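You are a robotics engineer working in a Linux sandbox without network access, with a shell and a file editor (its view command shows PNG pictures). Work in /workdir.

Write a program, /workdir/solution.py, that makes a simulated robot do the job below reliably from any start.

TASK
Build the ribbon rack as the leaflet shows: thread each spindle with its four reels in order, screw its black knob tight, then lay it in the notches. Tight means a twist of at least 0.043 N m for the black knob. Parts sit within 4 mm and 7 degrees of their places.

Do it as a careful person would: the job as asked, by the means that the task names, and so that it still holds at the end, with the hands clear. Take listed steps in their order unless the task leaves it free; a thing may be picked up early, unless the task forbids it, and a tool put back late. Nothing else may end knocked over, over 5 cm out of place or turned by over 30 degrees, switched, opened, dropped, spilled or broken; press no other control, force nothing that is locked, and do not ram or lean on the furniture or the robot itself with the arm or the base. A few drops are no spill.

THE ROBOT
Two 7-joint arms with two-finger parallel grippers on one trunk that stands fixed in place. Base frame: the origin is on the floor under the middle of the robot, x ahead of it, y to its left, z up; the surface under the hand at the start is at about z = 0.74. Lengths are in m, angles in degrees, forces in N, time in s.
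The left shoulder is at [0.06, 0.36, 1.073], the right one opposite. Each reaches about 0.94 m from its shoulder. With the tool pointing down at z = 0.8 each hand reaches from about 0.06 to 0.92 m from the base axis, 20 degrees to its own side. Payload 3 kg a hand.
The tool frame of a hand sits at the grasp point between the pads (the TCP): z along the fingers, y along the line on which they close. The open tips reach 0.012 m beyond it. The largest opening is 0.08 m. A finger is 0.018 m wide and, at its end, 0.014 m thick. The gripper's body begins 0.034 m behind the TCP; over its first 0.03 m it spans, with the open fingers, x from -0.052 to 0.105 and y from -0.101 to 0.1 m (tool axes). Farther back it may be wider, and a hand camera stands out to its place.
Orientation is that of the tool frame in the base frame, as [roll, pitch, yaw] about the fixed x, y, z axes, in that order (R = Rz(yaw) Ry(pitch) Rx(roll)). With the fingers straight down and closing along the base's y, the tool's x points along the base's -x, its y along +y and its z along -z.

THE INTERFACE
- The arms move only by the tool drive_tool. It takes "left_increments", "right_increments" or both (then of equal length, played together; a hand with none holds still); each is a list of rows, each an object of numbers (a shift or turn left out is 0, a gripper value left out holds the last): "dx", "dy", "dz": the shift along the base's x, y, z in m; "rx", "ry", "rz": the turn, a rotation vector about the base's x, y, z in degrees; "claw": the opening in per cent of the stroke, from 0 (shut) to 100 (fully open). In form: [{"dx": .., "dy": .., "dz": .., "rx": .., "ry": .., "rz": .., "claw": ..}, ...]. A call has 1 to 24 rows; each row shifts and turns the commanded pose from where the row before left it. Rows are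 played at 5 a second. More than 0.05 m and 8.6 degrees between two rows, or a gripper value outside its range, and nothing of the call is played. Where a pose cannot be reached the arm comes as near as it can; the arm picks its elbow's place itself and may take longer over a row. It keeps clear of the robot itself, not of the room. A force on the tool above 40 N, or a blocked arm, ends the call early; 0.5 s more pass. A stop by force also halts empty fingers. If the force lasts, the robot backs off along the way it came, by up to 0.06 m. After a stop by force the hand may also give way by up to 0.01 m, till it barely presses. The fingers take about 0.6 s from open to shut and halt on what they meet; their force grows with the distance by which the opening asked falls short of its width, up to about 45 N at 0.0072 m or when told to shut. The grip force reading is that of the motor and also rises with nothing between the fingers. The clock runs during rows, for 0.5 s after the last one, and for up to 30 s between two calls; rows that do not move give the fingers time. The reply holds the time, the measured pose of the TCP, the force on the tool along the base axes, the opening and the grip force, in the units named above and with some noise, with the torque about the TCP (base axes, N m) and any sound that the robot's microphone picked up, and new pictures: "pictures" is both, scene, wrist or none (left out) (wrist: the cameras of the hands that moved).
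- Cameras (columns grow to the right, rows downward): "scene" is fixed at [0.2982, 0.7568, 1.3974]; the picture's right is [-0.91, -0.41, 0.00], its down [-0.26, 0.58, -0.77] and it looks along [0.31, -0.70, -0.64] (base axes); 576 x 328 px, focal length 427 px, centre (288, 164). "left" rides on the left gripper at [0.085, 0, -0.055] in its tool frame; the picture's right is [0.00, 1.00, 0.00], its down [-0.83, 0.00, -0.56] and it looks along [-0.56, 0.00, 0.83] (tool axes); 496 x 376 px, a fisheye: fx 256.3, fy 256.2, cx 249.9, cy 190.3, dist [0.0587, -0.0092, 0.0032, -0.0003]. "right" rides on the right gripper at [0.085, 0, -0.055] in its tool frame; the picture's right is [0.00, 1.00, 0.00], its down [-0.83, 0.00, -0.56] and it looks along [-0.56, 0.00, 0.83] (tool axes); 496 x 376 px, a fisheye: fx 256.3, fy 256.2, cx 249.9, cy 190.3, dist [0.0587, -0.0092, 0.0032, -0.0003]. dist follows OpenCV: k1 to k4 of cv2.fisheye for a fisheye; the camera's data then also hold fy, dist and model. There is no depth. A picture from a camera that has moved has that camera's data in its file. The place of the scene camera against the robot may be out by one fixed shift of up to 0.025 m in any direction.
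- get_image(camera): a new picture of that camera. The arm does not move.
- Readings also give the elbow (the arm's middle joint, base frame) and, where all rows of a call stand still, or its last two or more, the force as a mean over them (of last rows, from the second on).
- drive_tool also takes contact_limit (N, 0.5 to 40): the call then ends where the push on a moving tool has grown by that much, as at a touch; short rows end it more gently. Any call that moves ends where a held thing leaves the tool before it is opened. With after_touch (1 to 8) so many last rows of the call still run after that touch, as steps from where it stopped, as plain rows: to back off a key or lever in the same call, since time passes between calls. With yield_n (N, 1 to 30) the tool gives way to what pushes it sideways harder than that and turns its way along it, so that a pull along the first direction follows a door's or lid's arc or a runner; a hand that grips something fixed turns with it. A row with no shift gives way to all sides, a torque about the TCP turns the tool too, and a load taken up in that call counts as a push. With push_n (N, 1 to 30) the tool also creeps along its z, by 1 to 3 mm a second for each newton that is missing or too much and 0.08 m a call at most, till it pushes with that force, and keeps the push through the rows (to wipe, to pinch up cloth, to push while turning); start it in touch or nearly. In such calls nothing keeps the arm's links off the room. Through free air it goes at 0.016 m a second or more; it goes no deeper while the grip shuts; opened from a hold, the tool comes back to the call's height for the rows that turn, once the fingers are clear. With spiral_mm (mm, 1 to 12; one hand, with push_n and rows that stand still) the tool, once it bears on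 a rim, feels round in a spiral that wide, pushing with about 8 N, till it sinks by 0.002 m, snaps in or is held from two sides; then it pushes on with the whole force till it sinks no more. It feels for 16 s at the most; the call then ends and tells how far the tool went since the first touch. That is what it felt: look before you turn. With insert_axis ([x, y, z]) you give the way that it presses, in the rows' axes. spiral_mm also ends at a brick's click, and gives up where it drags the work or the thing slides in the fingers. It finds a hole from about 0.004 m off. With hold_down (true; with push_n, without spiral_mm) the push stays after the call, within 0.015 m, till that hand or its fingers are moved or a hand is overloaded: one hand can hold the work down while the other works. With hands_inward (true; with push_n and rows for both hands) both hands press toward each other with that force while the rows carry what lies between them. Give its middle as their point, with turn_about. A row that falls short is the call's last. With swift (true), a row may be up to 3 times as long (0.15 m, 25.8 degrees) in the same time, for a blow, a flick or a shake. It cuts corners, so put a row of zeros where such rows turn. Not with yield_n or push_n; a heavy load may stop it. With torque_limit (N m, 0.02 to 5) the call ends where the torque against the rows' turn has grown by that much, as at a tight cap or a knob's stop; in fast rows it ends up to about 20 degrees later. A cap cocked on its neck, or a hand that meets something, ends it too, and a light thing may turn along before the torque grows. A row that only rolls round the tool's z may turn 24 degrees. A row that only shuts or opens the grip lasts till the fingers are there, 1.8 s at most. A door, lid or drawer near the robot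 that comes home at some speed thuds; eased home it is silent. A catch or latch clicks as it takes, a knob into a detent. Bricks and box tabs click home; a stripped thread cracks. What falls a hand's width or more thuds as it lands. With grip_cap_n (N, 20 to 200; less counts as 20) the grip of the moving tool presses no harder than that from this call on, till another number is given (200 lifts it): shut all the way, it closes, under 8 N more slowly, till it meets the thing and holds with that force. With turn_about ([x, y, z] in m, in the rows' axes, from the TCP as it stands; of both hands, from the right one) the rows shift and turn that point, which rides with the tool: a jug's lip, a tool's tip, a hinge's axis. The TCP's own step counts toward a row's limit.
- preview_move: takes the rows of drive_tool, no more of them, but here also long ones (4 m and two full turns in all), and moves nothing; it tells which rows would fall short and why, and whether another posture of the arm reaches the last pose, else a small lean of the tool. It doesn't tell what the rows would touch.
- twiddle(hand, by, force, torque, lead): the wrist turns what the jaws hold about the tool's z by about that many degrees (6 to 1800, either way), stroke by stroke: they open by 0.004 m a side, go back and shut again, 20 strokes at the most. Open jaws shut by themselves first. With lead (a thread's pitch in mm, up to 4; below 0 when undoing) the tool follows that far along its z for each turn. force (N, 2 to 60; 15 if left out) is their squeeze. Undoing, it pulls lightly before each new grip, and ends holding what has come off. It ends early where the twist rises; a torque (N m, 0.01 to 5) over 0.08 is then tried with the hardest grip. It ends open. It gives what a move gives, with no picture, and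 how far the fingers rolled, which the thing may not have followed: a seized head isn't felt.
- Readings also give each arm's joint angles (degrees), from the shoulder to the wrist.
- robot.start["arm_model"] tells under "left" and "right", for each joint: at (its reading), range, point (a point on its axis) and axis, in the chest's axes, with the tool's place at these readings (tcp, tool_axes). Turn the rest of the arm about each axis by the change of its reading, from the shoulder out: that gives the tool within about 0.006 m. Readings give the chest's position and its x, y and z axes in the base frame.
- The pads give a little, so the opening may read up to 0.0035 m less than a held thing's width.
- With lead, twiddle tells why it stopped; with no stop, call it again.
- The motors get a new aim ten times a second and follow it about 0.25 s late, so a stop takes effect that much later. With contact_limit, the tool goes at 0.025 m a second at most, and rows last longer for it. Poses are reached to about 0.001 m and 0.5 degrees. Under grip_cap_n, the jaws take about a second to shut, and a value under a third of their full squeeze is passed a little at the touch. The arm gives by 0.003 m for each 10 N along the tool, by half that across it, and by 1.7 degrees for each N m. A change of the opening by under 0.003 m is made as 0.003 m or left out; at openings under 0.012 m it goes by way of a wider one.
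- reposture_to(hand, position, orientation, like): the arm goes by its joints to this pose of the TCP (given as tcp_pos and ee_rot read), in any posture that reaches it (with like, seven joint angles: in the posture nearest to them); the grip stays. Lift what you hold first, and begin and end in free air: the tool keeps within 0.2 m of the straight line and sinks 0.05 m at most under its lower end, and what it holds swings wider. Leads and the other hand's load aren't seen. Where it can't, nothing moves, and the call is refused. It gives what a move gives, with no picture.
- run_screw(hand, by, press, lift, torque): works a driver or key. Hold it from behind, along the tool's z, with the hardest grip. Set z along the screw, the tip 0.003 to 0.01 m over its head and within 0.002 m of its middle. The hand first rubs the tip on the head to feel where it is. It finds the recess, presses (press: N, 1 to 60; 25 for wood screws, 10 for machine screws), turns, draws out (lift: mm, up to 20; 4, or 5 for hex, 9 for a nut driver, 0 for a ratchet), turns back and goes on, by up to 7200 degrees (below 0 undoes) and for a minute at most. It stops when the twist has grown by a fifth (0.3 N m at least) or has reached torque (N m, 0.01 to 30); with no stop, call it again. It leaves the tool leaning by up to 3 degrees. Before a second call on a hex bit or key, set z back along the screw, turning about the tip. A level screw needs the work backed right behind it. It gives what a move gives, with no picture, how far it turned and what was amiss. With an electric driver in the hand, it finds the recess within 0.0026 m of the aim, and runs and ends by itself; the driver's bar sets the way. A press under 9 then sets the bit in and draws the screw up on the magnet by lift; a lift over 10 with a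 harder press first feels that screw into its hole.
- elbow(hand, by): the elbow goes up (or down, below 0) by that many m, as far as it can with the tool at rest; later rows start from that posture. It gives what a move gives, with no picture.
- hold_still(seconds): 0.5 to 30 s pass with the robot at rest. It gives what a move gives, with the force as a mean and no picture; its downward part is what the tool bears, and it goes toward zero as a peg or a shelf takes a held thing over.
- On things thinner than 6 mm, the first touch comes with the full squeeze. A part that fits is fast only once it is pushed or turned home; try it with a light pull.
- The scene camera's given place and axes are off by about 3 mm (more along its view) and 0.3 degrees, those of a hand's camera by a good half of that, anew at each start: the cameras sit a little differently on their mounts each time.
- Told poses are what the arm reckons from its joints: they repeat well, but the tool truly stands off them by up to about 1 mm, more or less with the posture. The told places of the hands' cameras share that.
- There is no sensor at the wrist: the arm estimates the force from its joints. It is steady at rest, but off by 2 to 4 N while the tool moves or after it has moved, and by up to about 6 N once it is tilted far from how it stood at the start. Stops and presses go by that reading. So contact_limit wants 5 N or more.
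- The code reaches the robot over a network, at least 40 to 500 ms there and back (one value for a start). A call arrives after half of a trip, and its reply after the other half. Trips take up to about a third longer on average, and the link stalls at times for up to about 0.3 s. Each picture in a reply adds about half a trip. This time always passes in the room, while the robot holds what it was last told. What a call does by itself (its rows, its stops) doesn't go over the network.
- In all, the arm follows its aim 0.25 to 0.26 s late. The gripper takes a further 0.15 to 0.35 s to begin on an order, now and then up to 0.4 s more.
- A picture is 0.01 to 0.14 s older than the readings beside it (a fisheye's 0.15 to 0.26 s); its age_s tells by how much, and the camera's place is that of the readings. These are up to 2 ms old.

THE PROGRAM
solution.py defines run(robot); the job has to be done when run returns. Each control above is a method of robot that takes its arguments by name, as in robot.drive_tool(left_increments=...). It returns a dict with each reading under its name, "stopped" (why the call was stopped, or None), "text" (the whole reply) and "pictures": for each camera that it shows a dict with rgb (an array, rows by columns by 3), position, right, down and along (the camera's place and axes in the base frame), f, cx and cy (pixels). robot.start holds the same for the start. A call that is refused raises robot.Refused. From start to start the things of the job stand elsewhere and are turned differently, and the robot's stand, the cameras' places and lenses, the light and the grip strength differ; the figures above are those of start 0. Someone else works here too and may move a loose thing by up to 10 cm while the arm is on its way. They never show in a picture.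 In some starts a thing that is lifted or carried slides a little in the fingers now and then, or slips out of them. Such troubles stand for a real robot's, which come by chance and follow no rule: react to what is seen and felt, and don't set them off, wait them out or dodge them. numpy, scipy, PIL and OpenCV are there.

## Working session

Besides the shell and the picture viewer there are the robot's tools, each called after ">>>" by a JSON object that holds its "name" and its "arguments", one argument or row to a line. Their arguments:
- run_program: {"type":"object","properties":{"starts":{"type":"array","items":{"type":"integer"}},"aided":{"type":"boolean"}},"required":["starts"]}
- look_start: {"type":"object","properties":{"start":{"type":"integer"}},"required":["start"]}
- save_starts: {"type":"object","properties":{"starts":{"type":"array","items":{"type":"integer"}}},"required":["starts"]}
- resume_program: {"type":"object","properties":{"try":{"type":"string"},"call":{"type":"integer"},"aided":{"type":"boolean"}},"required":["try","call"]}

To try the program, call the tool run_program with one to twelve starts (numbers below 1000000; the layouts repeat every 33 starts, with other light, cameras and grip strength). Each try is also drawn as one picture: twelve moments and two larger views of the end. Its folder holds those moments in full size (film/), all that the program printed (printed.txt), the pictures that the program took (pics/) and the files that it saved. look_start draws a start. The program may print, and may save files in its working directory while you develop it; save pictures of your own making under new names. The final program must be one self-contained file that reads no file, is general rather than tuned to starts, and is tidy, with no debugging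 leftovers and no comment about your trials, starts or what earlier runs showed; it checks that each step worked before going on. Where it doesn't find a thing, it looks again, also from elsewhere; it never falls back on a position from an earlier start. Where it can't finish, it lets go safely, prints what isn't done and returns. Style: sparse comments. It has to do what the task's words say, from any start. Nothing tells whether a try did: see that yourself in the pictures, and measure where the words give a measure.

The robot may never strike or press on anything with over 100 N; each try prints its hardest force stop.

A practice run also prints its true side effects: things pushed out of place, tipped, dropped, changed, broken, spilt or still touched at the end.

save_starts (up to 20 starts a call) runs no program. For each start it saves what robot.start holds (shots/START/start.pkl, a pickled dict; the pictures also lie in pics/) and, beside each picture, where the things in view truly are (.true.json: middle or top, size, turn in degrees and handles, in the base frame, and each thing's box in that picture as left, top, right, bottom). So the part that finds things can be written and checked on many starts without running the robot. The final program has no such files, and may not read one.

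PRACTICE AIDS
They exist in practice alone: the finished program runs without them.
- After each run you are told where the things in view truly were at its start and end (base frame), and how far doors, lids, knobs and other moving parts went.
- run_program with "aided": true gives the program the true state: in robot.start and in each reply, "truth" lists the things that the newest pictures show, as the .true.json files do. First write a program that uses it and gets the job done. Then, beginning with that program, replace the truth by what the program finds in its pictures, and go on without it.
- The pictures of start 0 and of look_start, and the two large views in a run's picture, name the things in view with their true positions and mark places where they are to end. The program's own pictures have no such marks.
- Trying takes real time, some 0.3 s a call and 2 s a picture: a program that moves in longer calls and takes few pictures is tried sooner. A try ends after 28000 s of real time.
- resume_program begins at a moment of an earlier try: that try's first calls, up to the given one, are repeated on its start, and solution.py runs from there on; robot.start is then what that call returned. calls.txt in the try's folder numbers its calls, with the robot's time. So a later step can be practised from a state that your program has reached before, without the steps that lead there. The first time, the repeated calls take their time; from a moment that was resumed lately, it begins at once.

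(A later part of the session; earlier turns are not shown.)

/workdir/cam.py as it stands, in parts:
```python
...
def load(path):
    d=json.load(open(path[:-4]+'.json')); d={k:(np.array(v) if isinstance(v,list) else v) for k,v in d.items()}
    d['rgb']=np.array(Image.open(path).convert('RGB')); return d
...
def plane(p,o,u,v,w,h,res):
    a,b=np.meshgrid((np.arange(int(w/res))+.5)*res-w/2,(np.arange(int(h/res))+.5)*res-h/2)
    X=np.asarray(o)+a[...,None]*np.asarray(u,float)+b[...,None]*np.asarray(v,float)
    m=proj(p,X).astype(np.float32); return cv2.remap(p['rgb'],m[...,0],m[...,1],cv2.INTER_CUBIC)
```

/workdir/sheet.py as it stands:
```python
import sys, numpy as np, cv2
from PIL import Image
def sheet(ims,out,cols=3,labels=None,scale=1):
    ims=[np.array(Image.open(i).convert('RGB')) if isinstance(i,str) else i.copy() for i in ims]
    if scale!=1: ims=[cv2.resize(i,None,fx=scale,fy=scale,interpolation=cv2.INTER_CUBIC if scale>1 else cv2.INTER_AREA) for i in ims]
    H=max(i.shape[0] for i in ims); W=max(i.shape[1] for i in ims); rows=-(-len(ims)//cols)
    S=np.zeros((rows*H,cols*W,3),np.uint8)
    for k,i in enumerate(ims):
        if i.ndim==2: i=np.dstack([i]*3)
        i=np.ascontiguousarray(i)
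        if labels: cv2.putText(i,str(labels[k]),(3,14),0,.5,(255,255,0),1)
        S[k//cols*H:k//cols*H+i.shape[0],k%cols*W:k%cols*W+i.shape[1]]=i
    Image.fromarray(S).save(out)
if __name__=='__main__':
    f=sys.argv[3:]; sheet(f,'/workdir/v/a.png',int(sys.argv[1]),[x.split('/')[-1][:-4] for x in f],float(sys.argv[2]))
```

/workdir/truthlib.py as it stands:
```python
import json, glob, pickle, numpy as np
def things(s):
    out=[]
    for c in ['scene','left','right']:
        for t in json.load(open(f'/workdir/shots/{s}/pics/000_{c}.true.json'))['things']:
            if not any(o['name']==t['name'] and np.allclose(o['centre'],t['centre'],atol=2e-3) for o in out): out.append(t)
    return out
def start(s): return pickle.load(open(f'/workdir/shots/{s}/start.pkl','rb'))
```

View /workdir/v/a.png

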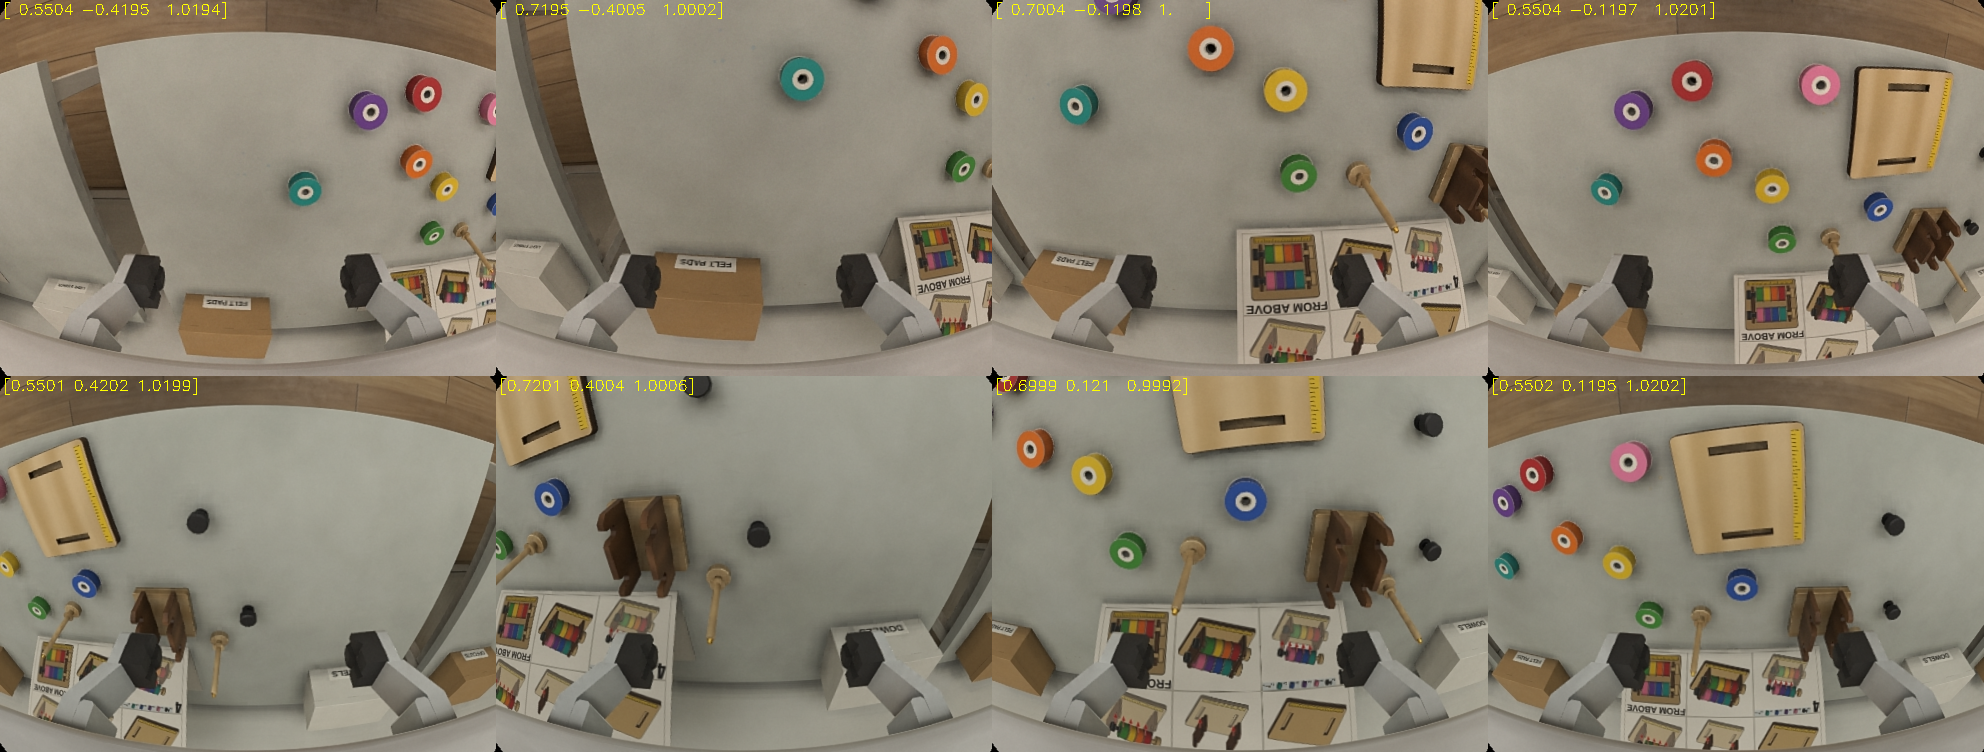

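```bash
cd /workdir; cat > lf.py <<'E'
import numpy as np, cv2
from truthlib import *; from cam import *; from sheet import sheet
ims=[];lab=[]
for s in range(33):
    P=start(s)['pictures']
    best=None
    out=[]
    for c in ('left','right'):
        p={k:(np.array(v) if isinstance(v,list) else v) for k,v in P[c].items()}
        up=np.array([.5,0,.866])
        im=plane(p,np.array([.91,0.05,.74])+up*.05,[0,-1,0],-up,.7,.26,.0015)
        out.append(im)
    ims.append(np.hstack(out)); lab.append(s)
sheet(ims[:17],'v/a.png',2,lab[:17]); sheet(ims[17:],'v/b.png',2,lab[17:])
E
python3 lf.py
```

```text
(no output)
```

View /workdir/v/a.png

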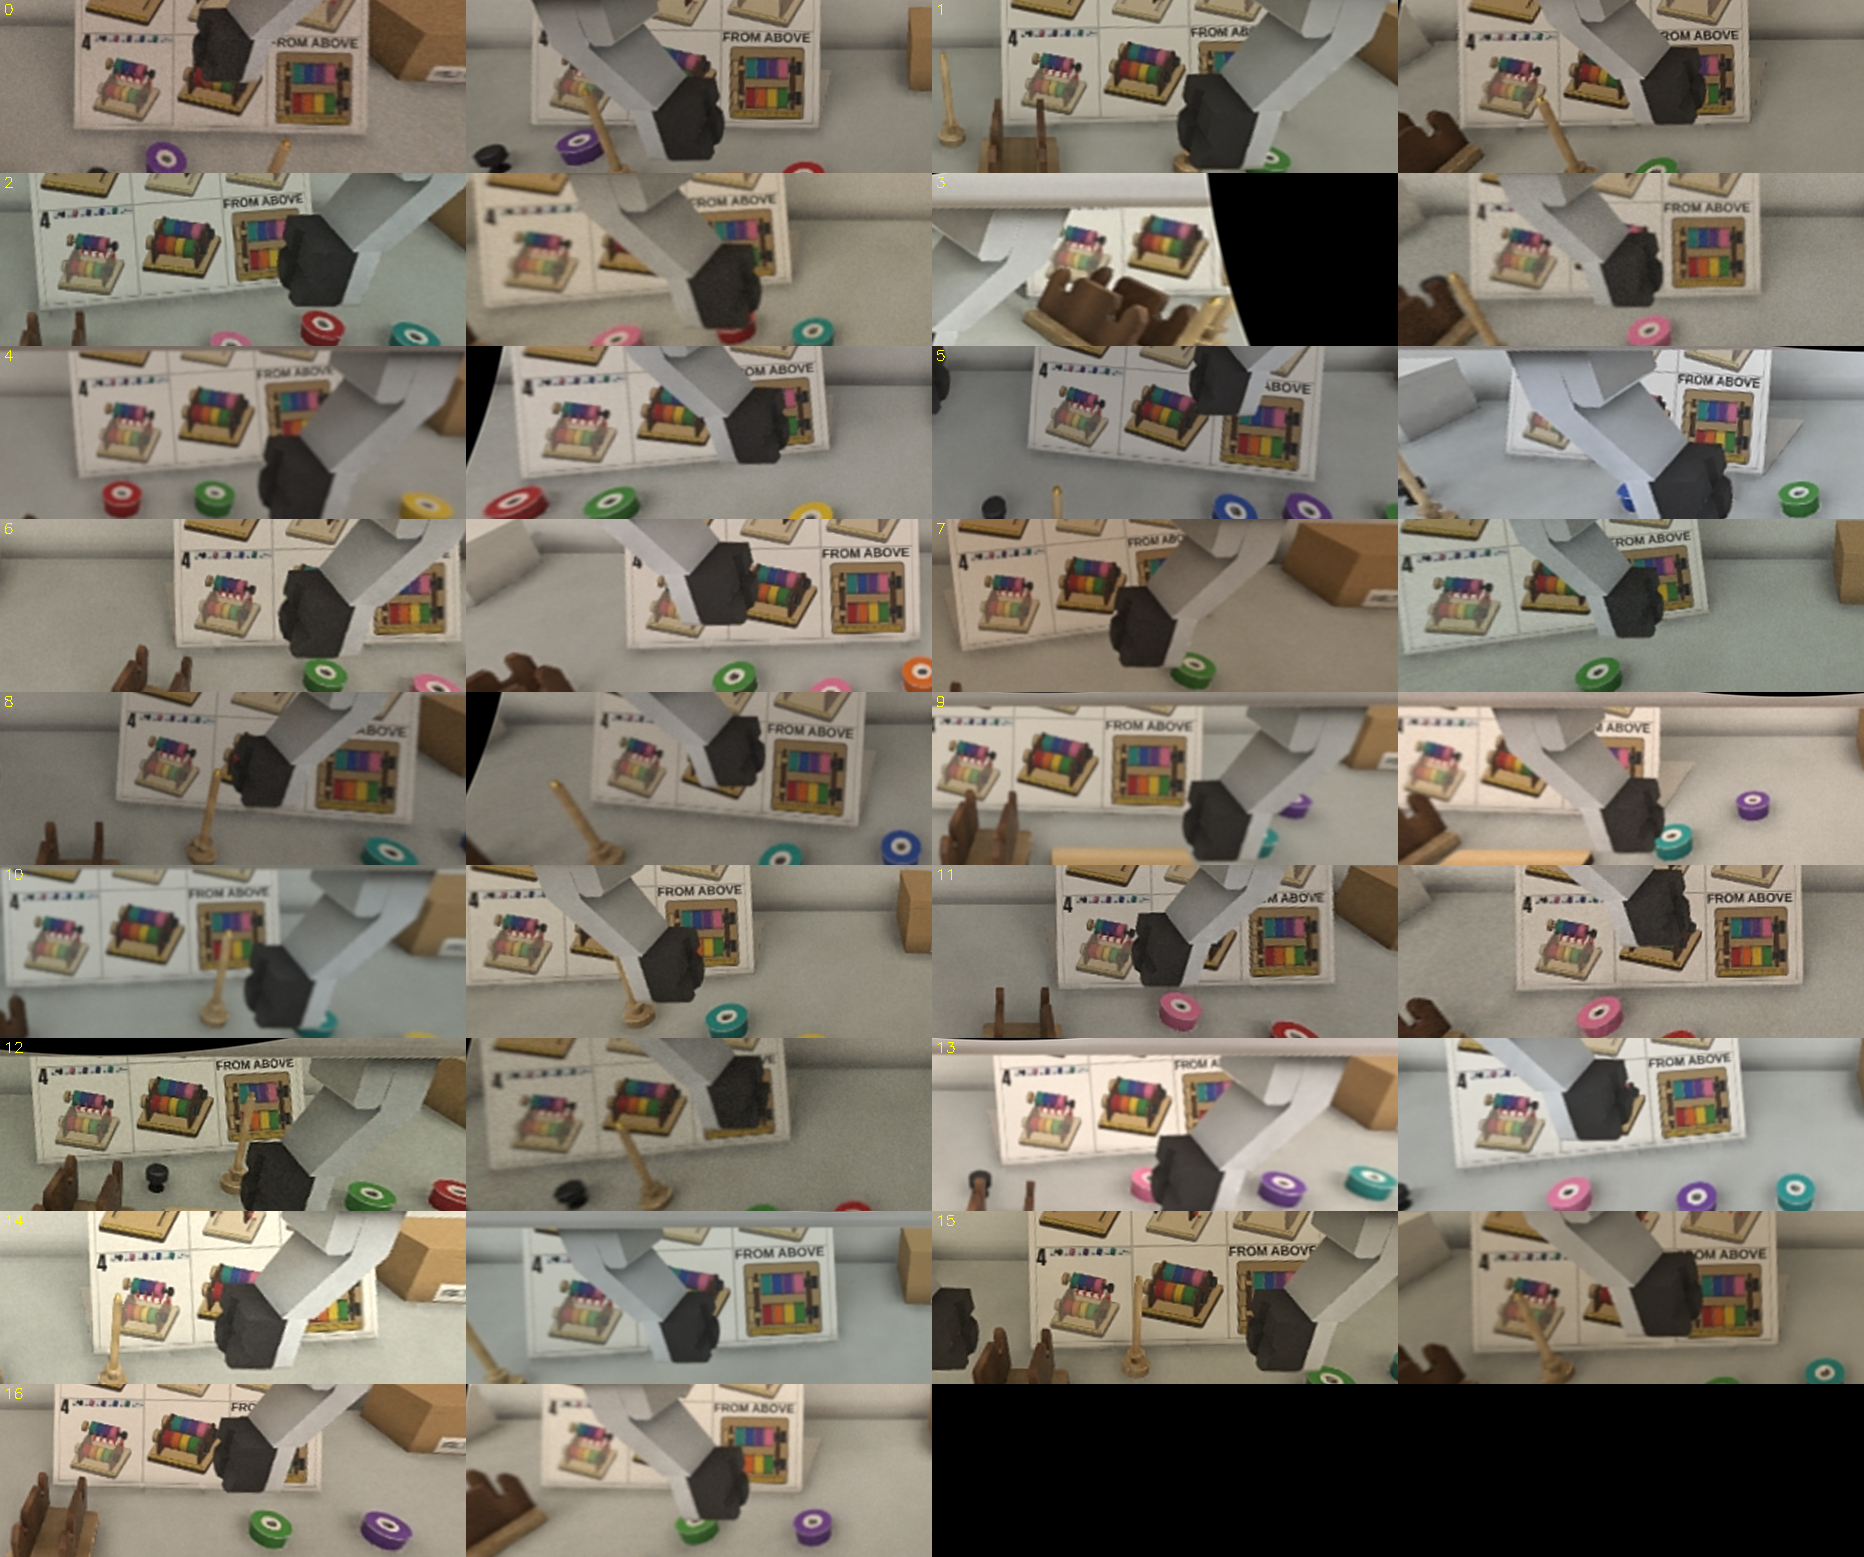

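View /workdir/v/b.png

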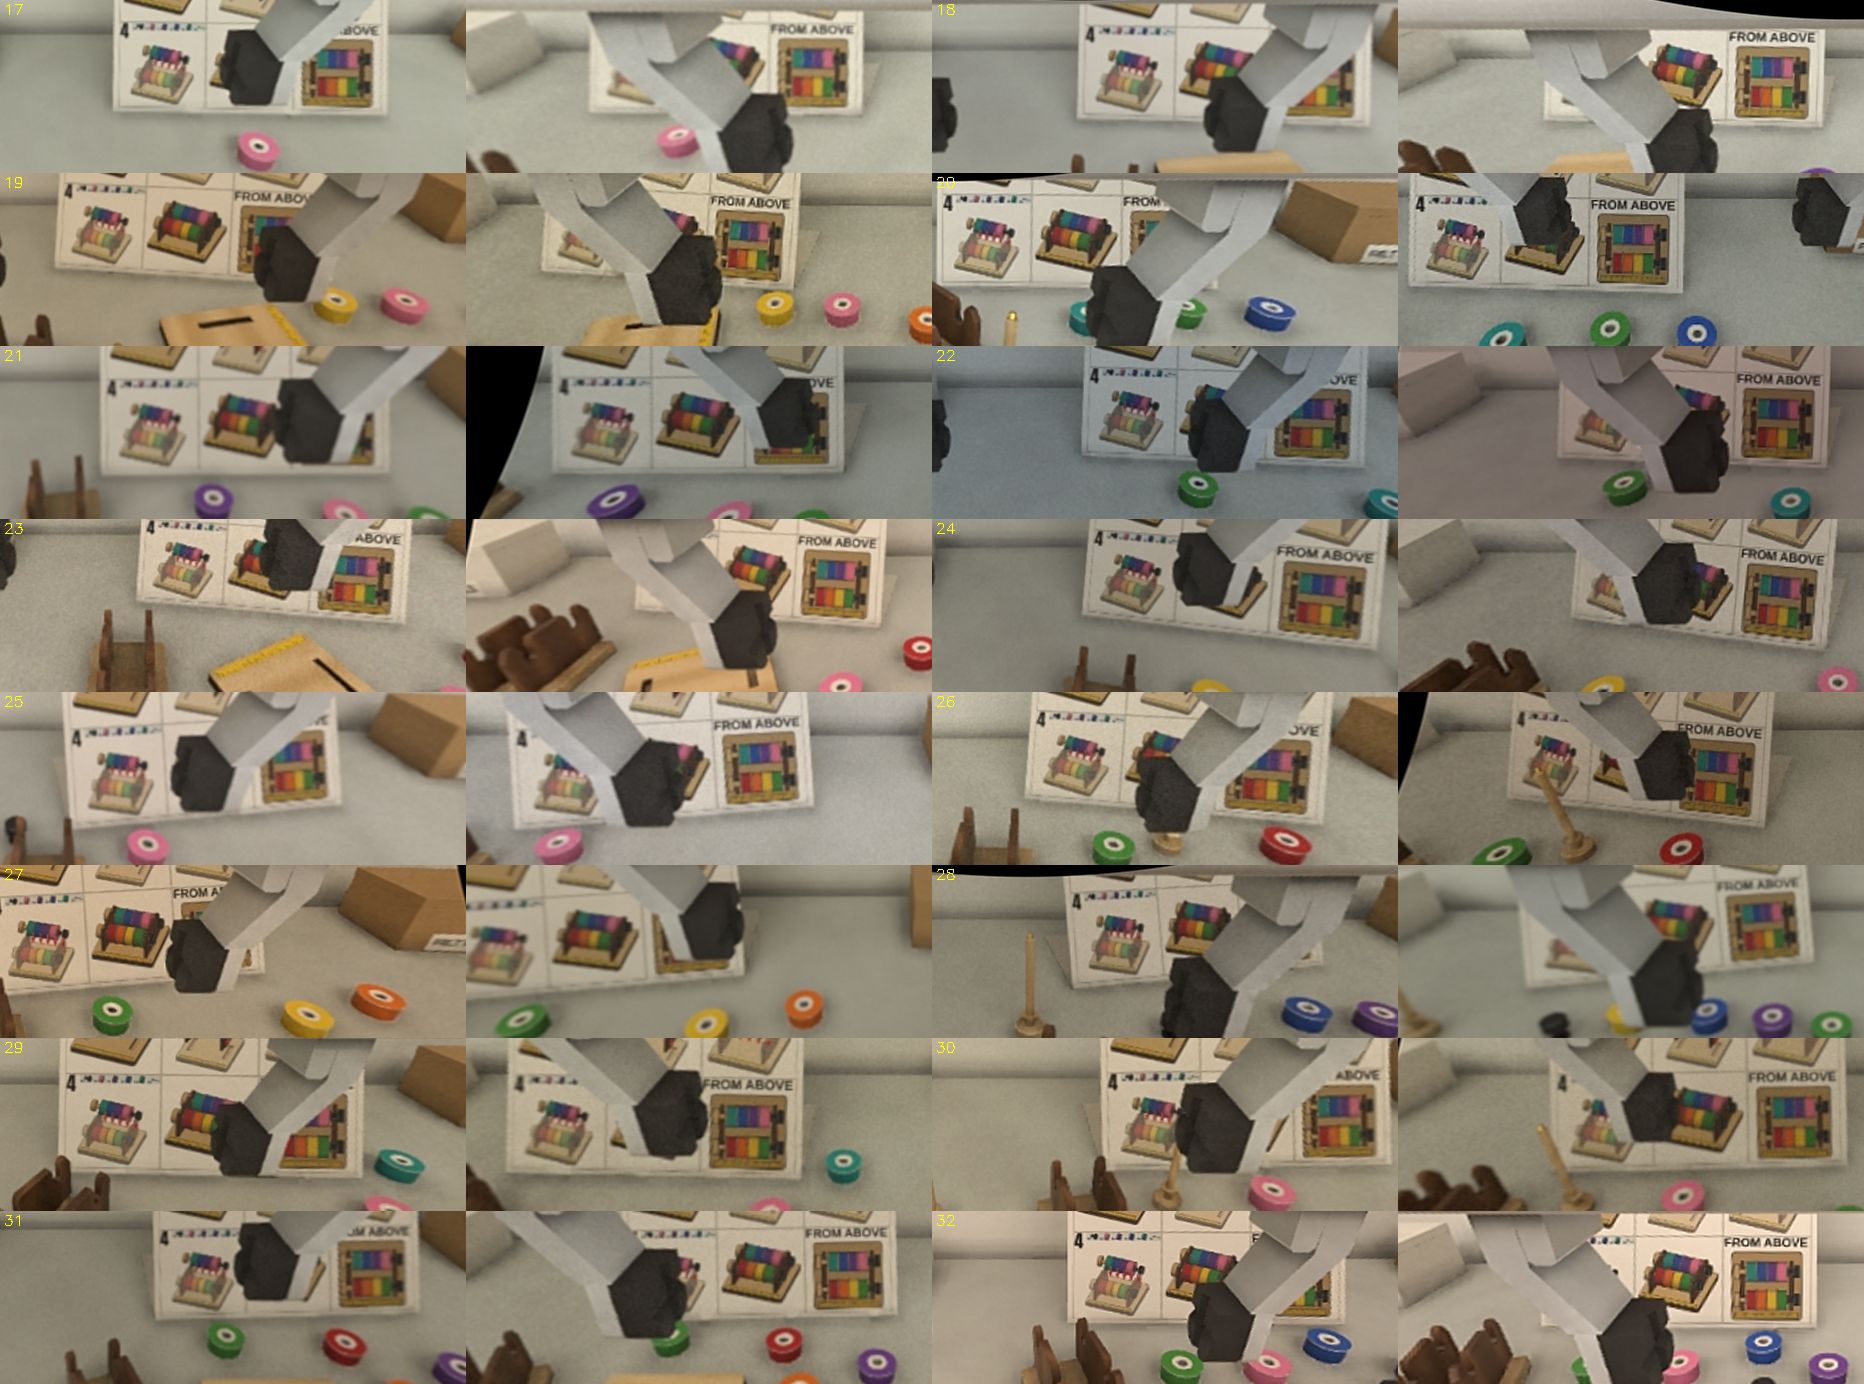

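```bash
cd /workdir; python3 -c "
import pickle
from sheet import sheet
L=pickle.load(open('runs/013_start1/log.pkl','rb'))
S=[L[i] for i in (22,23,28,38,39,44,46,47,52)]
L=pickle.load(open('runs/013_start2/log.pkl','rb'))
S+=[l for l in L if 'pic' in l and 'spindle' in l['tag']][:3]
sheet([l['pic']['rgb'] for l in S],'v/a.png',3,[l['tag'] for l in S],1.2)
"; ls runs/010_start0/pics runs/011_start0/pics runs/012_start0/pics | grep -c png
```

```text
85
```

View /workdir/v/a.png

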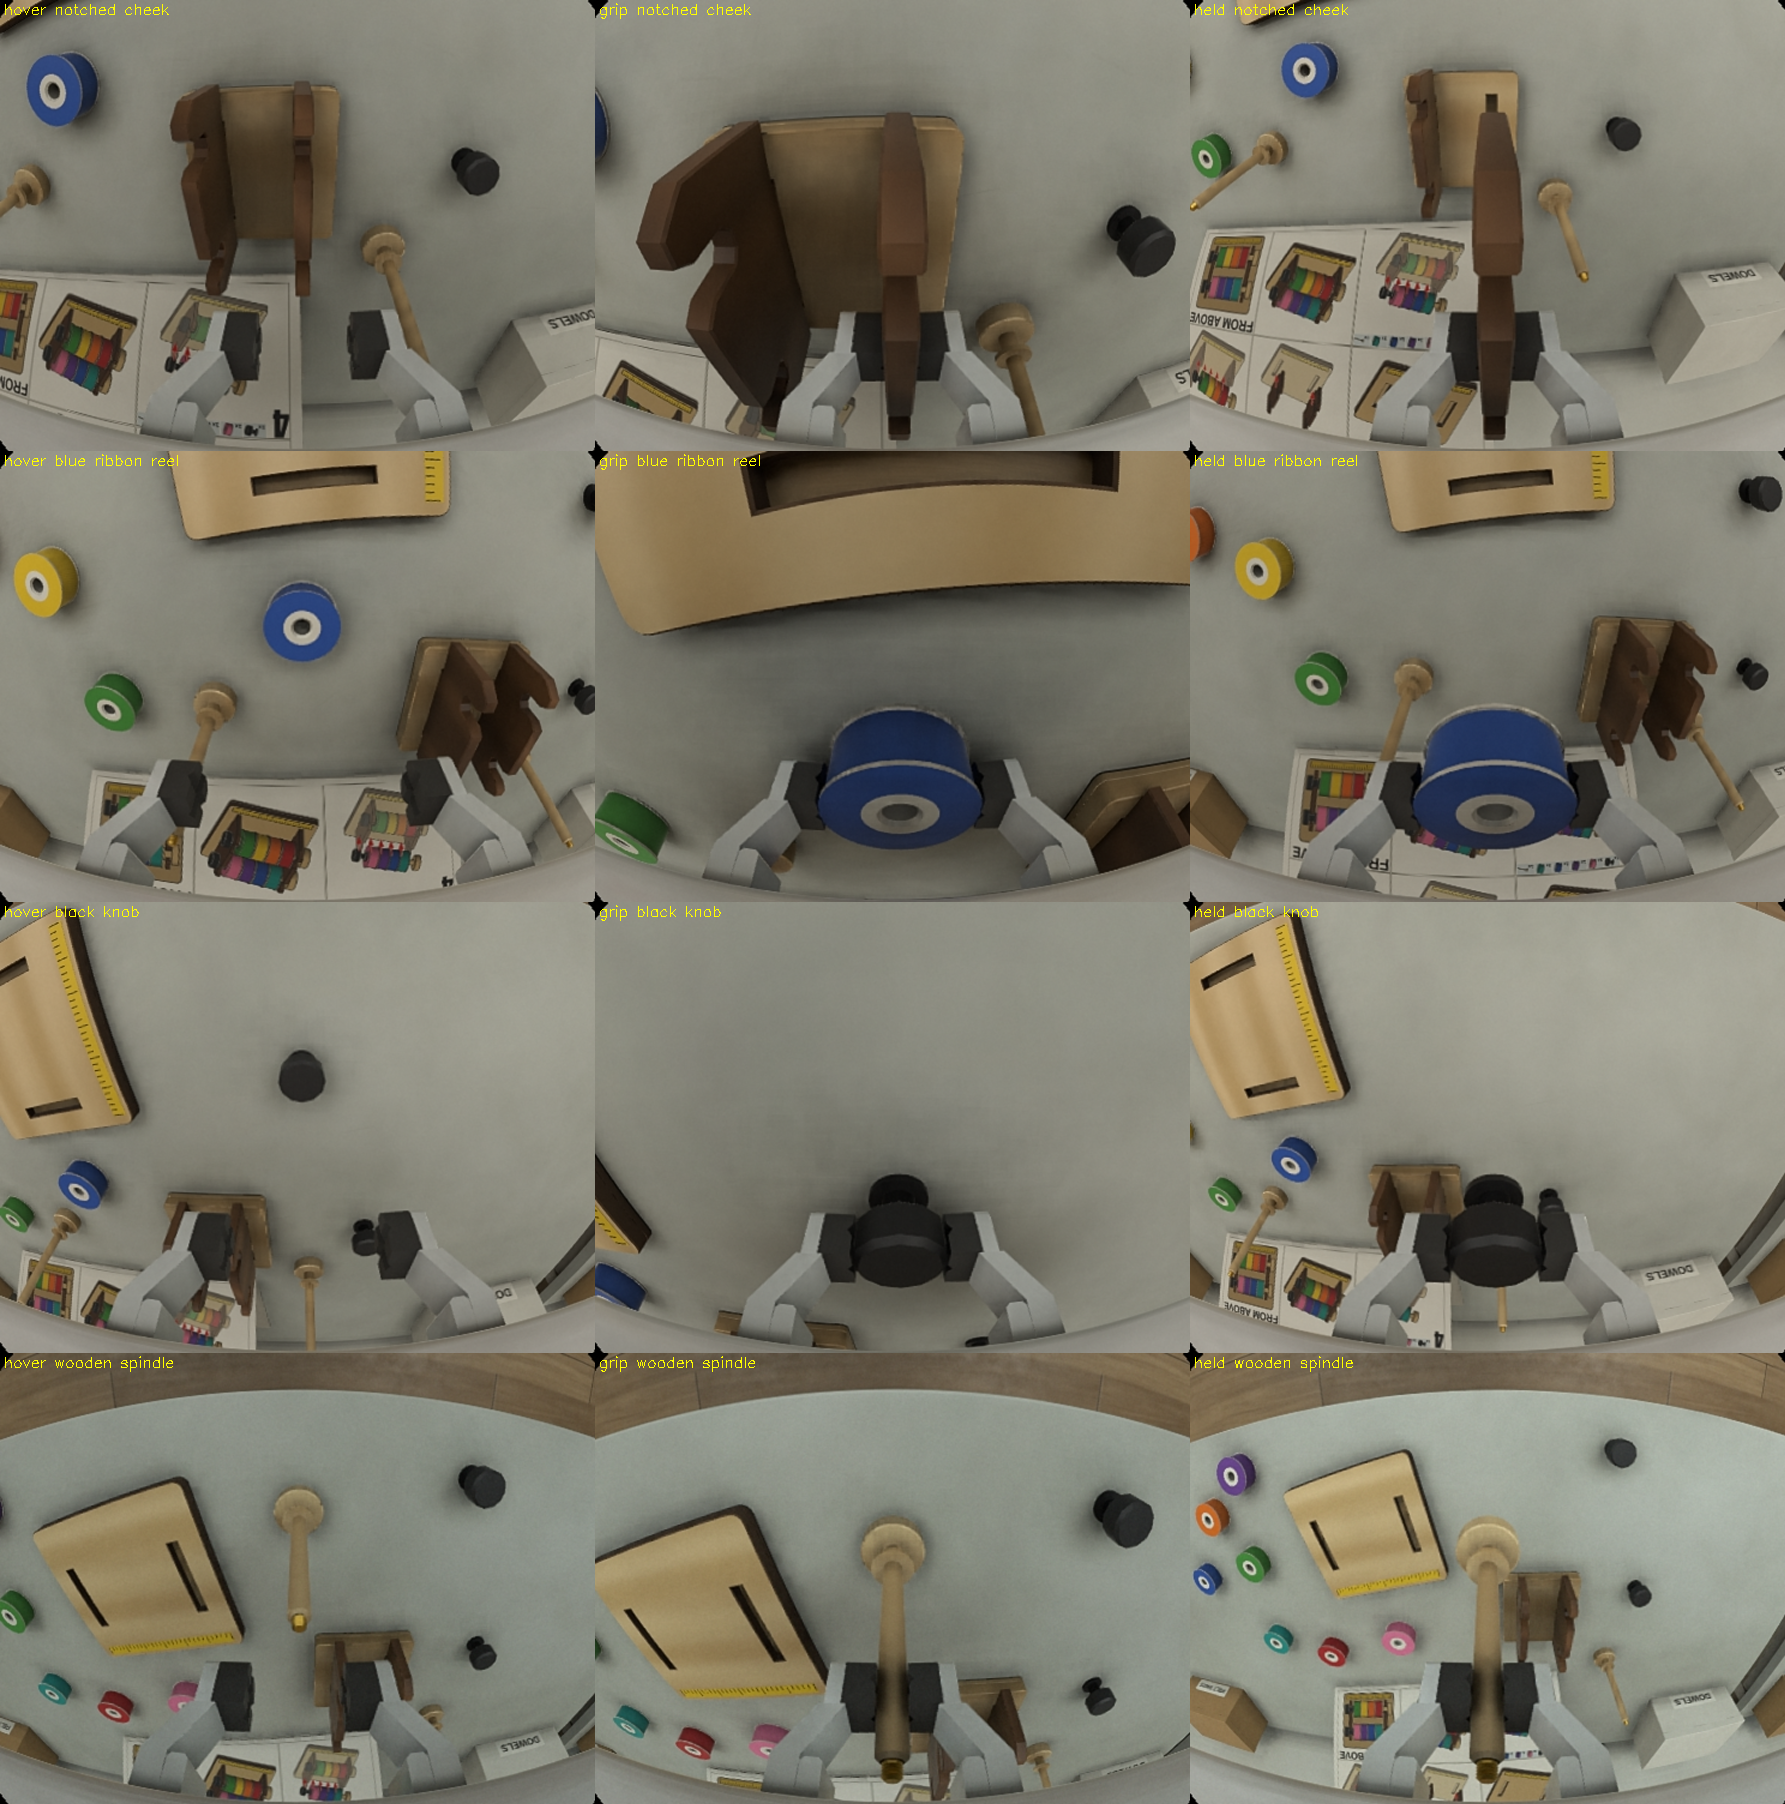

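```bash
mkdir -p /workdir/src; cd /workdir; python3 -c "
import pickle,numpy as np
np.set_printoptions(precision=5,suppress=True)
for s in (1,2,4):
  L=pickle.load(open(f'runs/013_start{s}/log.pkl','rb'))
  for i in (0,2,8,11,19):
    l=L[i];p=l['pic']; A=np.array([p['right'],p['down'],p['along']])
    print(s,l['hand'],l['R'].T@(np.array(p['position'])-l['p']),(A@l['R'])[2],(A@l['R'])[0],p['f'],p['fy'],p['cx'],p['cy'],p['age_s'])
print(p['position'],p['right'],p['dist'],l['p'])
"; ls runs/010_start0/pics runs/011_start0/pics runs/012_start0/pics | grep png | tr '\n' ' '
```

```text
1 right [ 0.0854   0.00035 -0.0537 ] [-0.5619   0.00032  0.8272 ] [0.00185 1.      0.0009 ] 256.3 256.2 249.9 190.3 0.26
1 right [ 0.0854   0.00035 -0.0537 ] [-0.5624  -0.00012  0.8268 ] [0.00225 1.      0.0016 ] 256.3 256.2 249.9 190.3 0.246
1 right [ 0.0842  -0.00005 -0.05396] [-0.56255  0.00163  0.8268 ] [0.00325 1.      0.0002 ] 256.3 256.2 249.9 190.3 0.231
1 left [ 0.0852   0.00035 -0.0543 ] [-0.562    0.00052  0.8271 ] [0.00215 1.00001 0.0008 ] 256.3 256.2 249.9 190.3 0.221
1 left [ 0.08414 -0.00023 -0.05477] [-0.56231  0.00088  0.82694] [0.00304 0.99997 0.00105] 256.3 256.2 249.9 190.3 0.247
2 right [ 0.0848 -0.0005 -0.0534] [-0.5629  0.0013  0.8266] [ 0.0002  1.     -0.0014] 256.3 256.2 249.9 190.3 0.188
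2 right [ 0.0847 -0.0005 -0.0533] [-0.5627  0.0011  0.8266] [ 0.0002  1.     -0.0012] 256.3 256.2 249.9 190.3 0.164
2 right [ 0.08413  0.00045 -0.05334] [-0.56168 -0.00008  0.82734] [0.00027 1.00005 0.00031] 256.3 256.2 249.9 190.3 0.167
2 left [ 0.0847  -0.00075 -0.0542 ] [-0.5629   0.00148  0.8265 ] [ 0.00115  1.      -0.001  ] 256.3 256.2 249.9 190.3 0.189
2 left [ 0.08499  0.00065 -0.05392] [-0.56281 -0.00017  0.82658] [0.00062 1.00006 0.00069] 256.3 256.2 249.9 190.3 0.188
4 right [ 0.0848 -0.0002 -0.0538] [-0.5634 -0.0004  0.8262] [0.0003 1.     0.0007] 256.3 256.2 249.9 190.3 0.223
4 right [ 0.0844 -0.0006 -0.0538] [-0.563  -0.0004  0.8264] [0.0002 1.     0.0006] 256.3 256.2 249.9 190.3 0.243
4 right [ 0.08457  0.00034 -0.05368] [-0.56227  0.00141  0.82693] [-0.00056  0.99995 -0.00212] 256.3 256.2 249.9 190.3 0.245
4 left [ 0.0847  -0.00035 -0.0542 ] [-0.5625  -0.00088  0.8268 ] [-0.00055  1.       0.0006 ] 256.3 256.2 249.9 190.3 0.23
4 left [ 0.08507  0.00018 -0.05445] [-0.56122 -0.00035  0.82766] [-0.00043  0.99998  0.00011] 256.3 256.2 249.9 190.3 0.234
[0.5892 0.1502 1.0459] [-0.3675 -0.93    0.0013] [ 0.0587 -0.0092  0.0032 -0.0003] [0.5389 0.1701 0.9606]
000_left.png 000_right.png 000_scene.png 007_left.png 014_left.png 016_left.png 020_right.png 023_right.png 026_right.png 034_left.png 040_left.png 043_left.png 046_left.png 053_left.png 060_left.png 063_left.png 070_left.png 076_left.png 078_left.png 082_left.png 088_left.png 092_left.png 096_left.png 101_right.png 108_right.png 115_right.png 125_right.png 129_right.png 135_right.png 142_right.png 148_right.png 152_right.png 158_right.png 165_right.png 174_right.png 178_right.png 184_right.png 191_right.png 200_right.png 083_left.png 090_left.png 094_left.png 100_left.png 106_right.png 113_right.png 120_right.png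 130_right.png 133_right.png 140_right.png 147_right.png 156_right.png 159_right.png 166_right.png 173_right.png 182_right.png 185_right.png 191_right.png 196_right.png 205_right.png 210_left.png 217_left.png 224_left.png 229_left.png 240_left.png 252_left.png 265_left.png 276_left.png 288_left.png 300_left.png 312_left.png 324_left.png 332_right.png 340_right.png 345_right.png 348_left.png 353_left.png 354_right.png 355_scene.png 359_left.png 360_right.png 365_left.png 370_left.png 376_left.png 378_left.png 381_left.png 
```

```bash
cd /workdir; python3 -c "
import pickle,numpy as np
from scipy.spatial.transform import Rotation as Rot
np.set_printoptions(precision=3,suppress=True,linewidth=150)
for s in (1,2,4,5):
  L=pickle.load(open(f'runs/013_start{s}/log.pkl','rb'))
  for h in ('left','right'):
    P=[l for l in L if 'pic' in l and l['hand']==h]
    A=np.vstack([np.hstack([l['R'],np.eye(3)]) for l in P]); b=np.hstack([np.array(l['pic']['position'])-l['p'] for l in P])
    x=np.linalg.lstsq(A,b,rcond=None)[0]; r=(A@x-b).reshape(-1,3)
    C=[np.array([l['pic']['right'],l['pic']['down'],l['pic']['along']]).T for l in P]
    M=Rot.from_matrix([l['R'].T@c for l,c in zip(P,C)]).mean().as_matrix()
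    e=np.array([Rot.from_matrix(c@M.T@l['R'].T).as_rotvec(degrees=True) for l,c in zip(P,C)])
    print(s,h,x*1e3,r.std(0)*1e3,e.std(0))
    if s==1 and h=='left':
       for l,a,b in zip(P,r,e): print('  ',l['tag'][:10],l['p'],a*1e3,b)
"
```

```text
1 left [ 85.029  -0.028 -54.946  -0.307   0.578  -0.548] [0.136 0.17  0.13 ] [0.042 0.031 0.031]
   survey [0.55 0.42 1.02] [-0.135  0.201  0.097] [-0.006  0.007 -0.031]
   survey [0.72  0.4   1.001] [0.165 0.05  0.097] [-0.003 -0.014  0.033]
   survey [0.7   0.121 0.999] [0.165 0.101 0.097] [-0.01   0.014 -0.04 ]
   survey [0.55  0.119 1.02 ] [ 0.065  0.101 -0.103] [-0.013  0.006 -0.033]
   calib [0.64  0.125 0.93 ] [-0.168  0.225 -0.003] [0.003 0.068 0.025]
   calib [0.64  0.124 0.93 ] [-0.11  -0.094  0.046] [-0.028 -0.032 -0.054]
   calib [0.64  0.126 0.931] [-0.187  0.085  0.245] [-0.122  0.011  0.015]
   calib [0.64  0.125 0.931] [ 0.002 -0.3   -0.051] [-0.091  0.066  0.042]
   calib [0.659 0.117 0.96 ] [ 0.296  0.113 -0.016] [0.014 0.01  0.033]
   calib [0.648 0.145 1.02 ] [ 0.016 -0.069  0.048] [-0.017 -0.038 -0.021]
   calib [0.622 0.132 0.959] [ 0.17  -0.216 -0.142] [-0.053  0.052 -0.05 ]
   hover notc [0.793 0.291 0.89 ] [-0.039 -0.094 -0.155] [ 0.013  0.002 -0.034]
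   grip notch [0.793 0.291 0.806] [ 0.069  0.101 -0.051] [ 0.032  0.04  -0.013]
   held notch [0.793 0.291 0.975] [-0.222  0.154 -0.049] [ 0.01  -0.045  0.018]
   after notc [0.793 0.291 0.97 ] [-0.217 -0.246  0.002] [-0.005  0.048 -0.019]
   hover notc [0.793 0.238 0.89 ] [-0.039  0.242 -0.055] [0.025 0.03  0.061]
   grip notch [0.793 0.236 0.806] [ 0.057  0.058 -0.107] [0.004 0.05  0.044]
   held notch [0.792 0.236 0.975] [ 0.069 -0.312  0.097] [-0.005  0.016 -0.   ]
   after notc [0.793 0.237 0.97 ] [-0.235  0.002 -0.003] [ 0.056  0.023 -0.031]
   hover blue [0.721 0.125 0.89 ] [-0.035 -0.014  0.297] [ 0.048 -0.011  0.054]
   grip blue  [0.72  0.125 0.76 ] [-0.111 -0.202 -0.047] [0.028 0.028 0.012]
   held blue  [0.721 0.125 0.93 ] [ 0.058  0.294 -0.106] [0.025 0.045 0.006]
   after blue [0.72  0.124 0.97 ] [-0.034 -0.286 -0.004] [-0.053 -0.012 -0.021]
   hover blac [0.608 0.35  0.89 ] [ 0.161  0.194 -0.054] [ 0.006 -0.036  0.042]
   grip black [0.607 0.349 0.766] [ 0.153 -0.086 -0.06 ] [-0.058 -0.031  0.021]
   held black [0.606 0.35  0.936] [ 0.067 -0.104 -0.203] [-0.081  0.023 -0.026]
   after blac [0.607 0.35  0.97 ] [ 0.159 -0.046 -0.006] [-0.016  0.045 -0.007]
   hover blac [0.787 0.415 0.89 ] [ 0.044  0.098 -0.103] [-0.019  0.022  0.006]
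   grip black [0.787 0.416 0.766] [-0.103 -0.19  -0.152] [-0.046  0.004 -0.011]
   held black [0.787 0.416 0.936] [0.062 0.17  0.044] [-0.006  0.033 -0.01 ]
   after blac [0.786 0.416 0.97 ] [-0.145  0.07   0.397] [-0.103 -0.014  0.018]
1 right [ 85.061   0.051 -55.238  -0.361   0.252  -1.461] [0.164 0.159 0.167] [0.032 0.03  0.039]
2 left [ 85.092   0.004 -55.158   0.251  -0.749  -0.971] [0.158 0.142 0.164] [0.025 0.03  0.032]
2 right [ 85.068  -0.017 -55.509   0.375  -0.33   -2.197] [0.111 0.162 0.206] [0.032 0.03  0.053]
4 left [ 84.971  -0.05  -54.84    0.201  -0.462  -0.414] [0.137 0.158 0.157] [0.036 0.045 0.029]
4 right [ 85.053   0.048 -55.247   0.307  -0.264  -1.525] [0.154 0.202 0.185] [0.034 0.042 0.033]
5 left [ 85.061   0.035 -54.679  -0.738  -0.177  -0.486] [0.17  0.106 0.199] [0.031 0.038 0.042]
5 right [ 85.038  -0.018 -54.557  -0.418  -0.33   -1.169] [0.138 0.196 0.211] [0.029 0.04  0.036]
```

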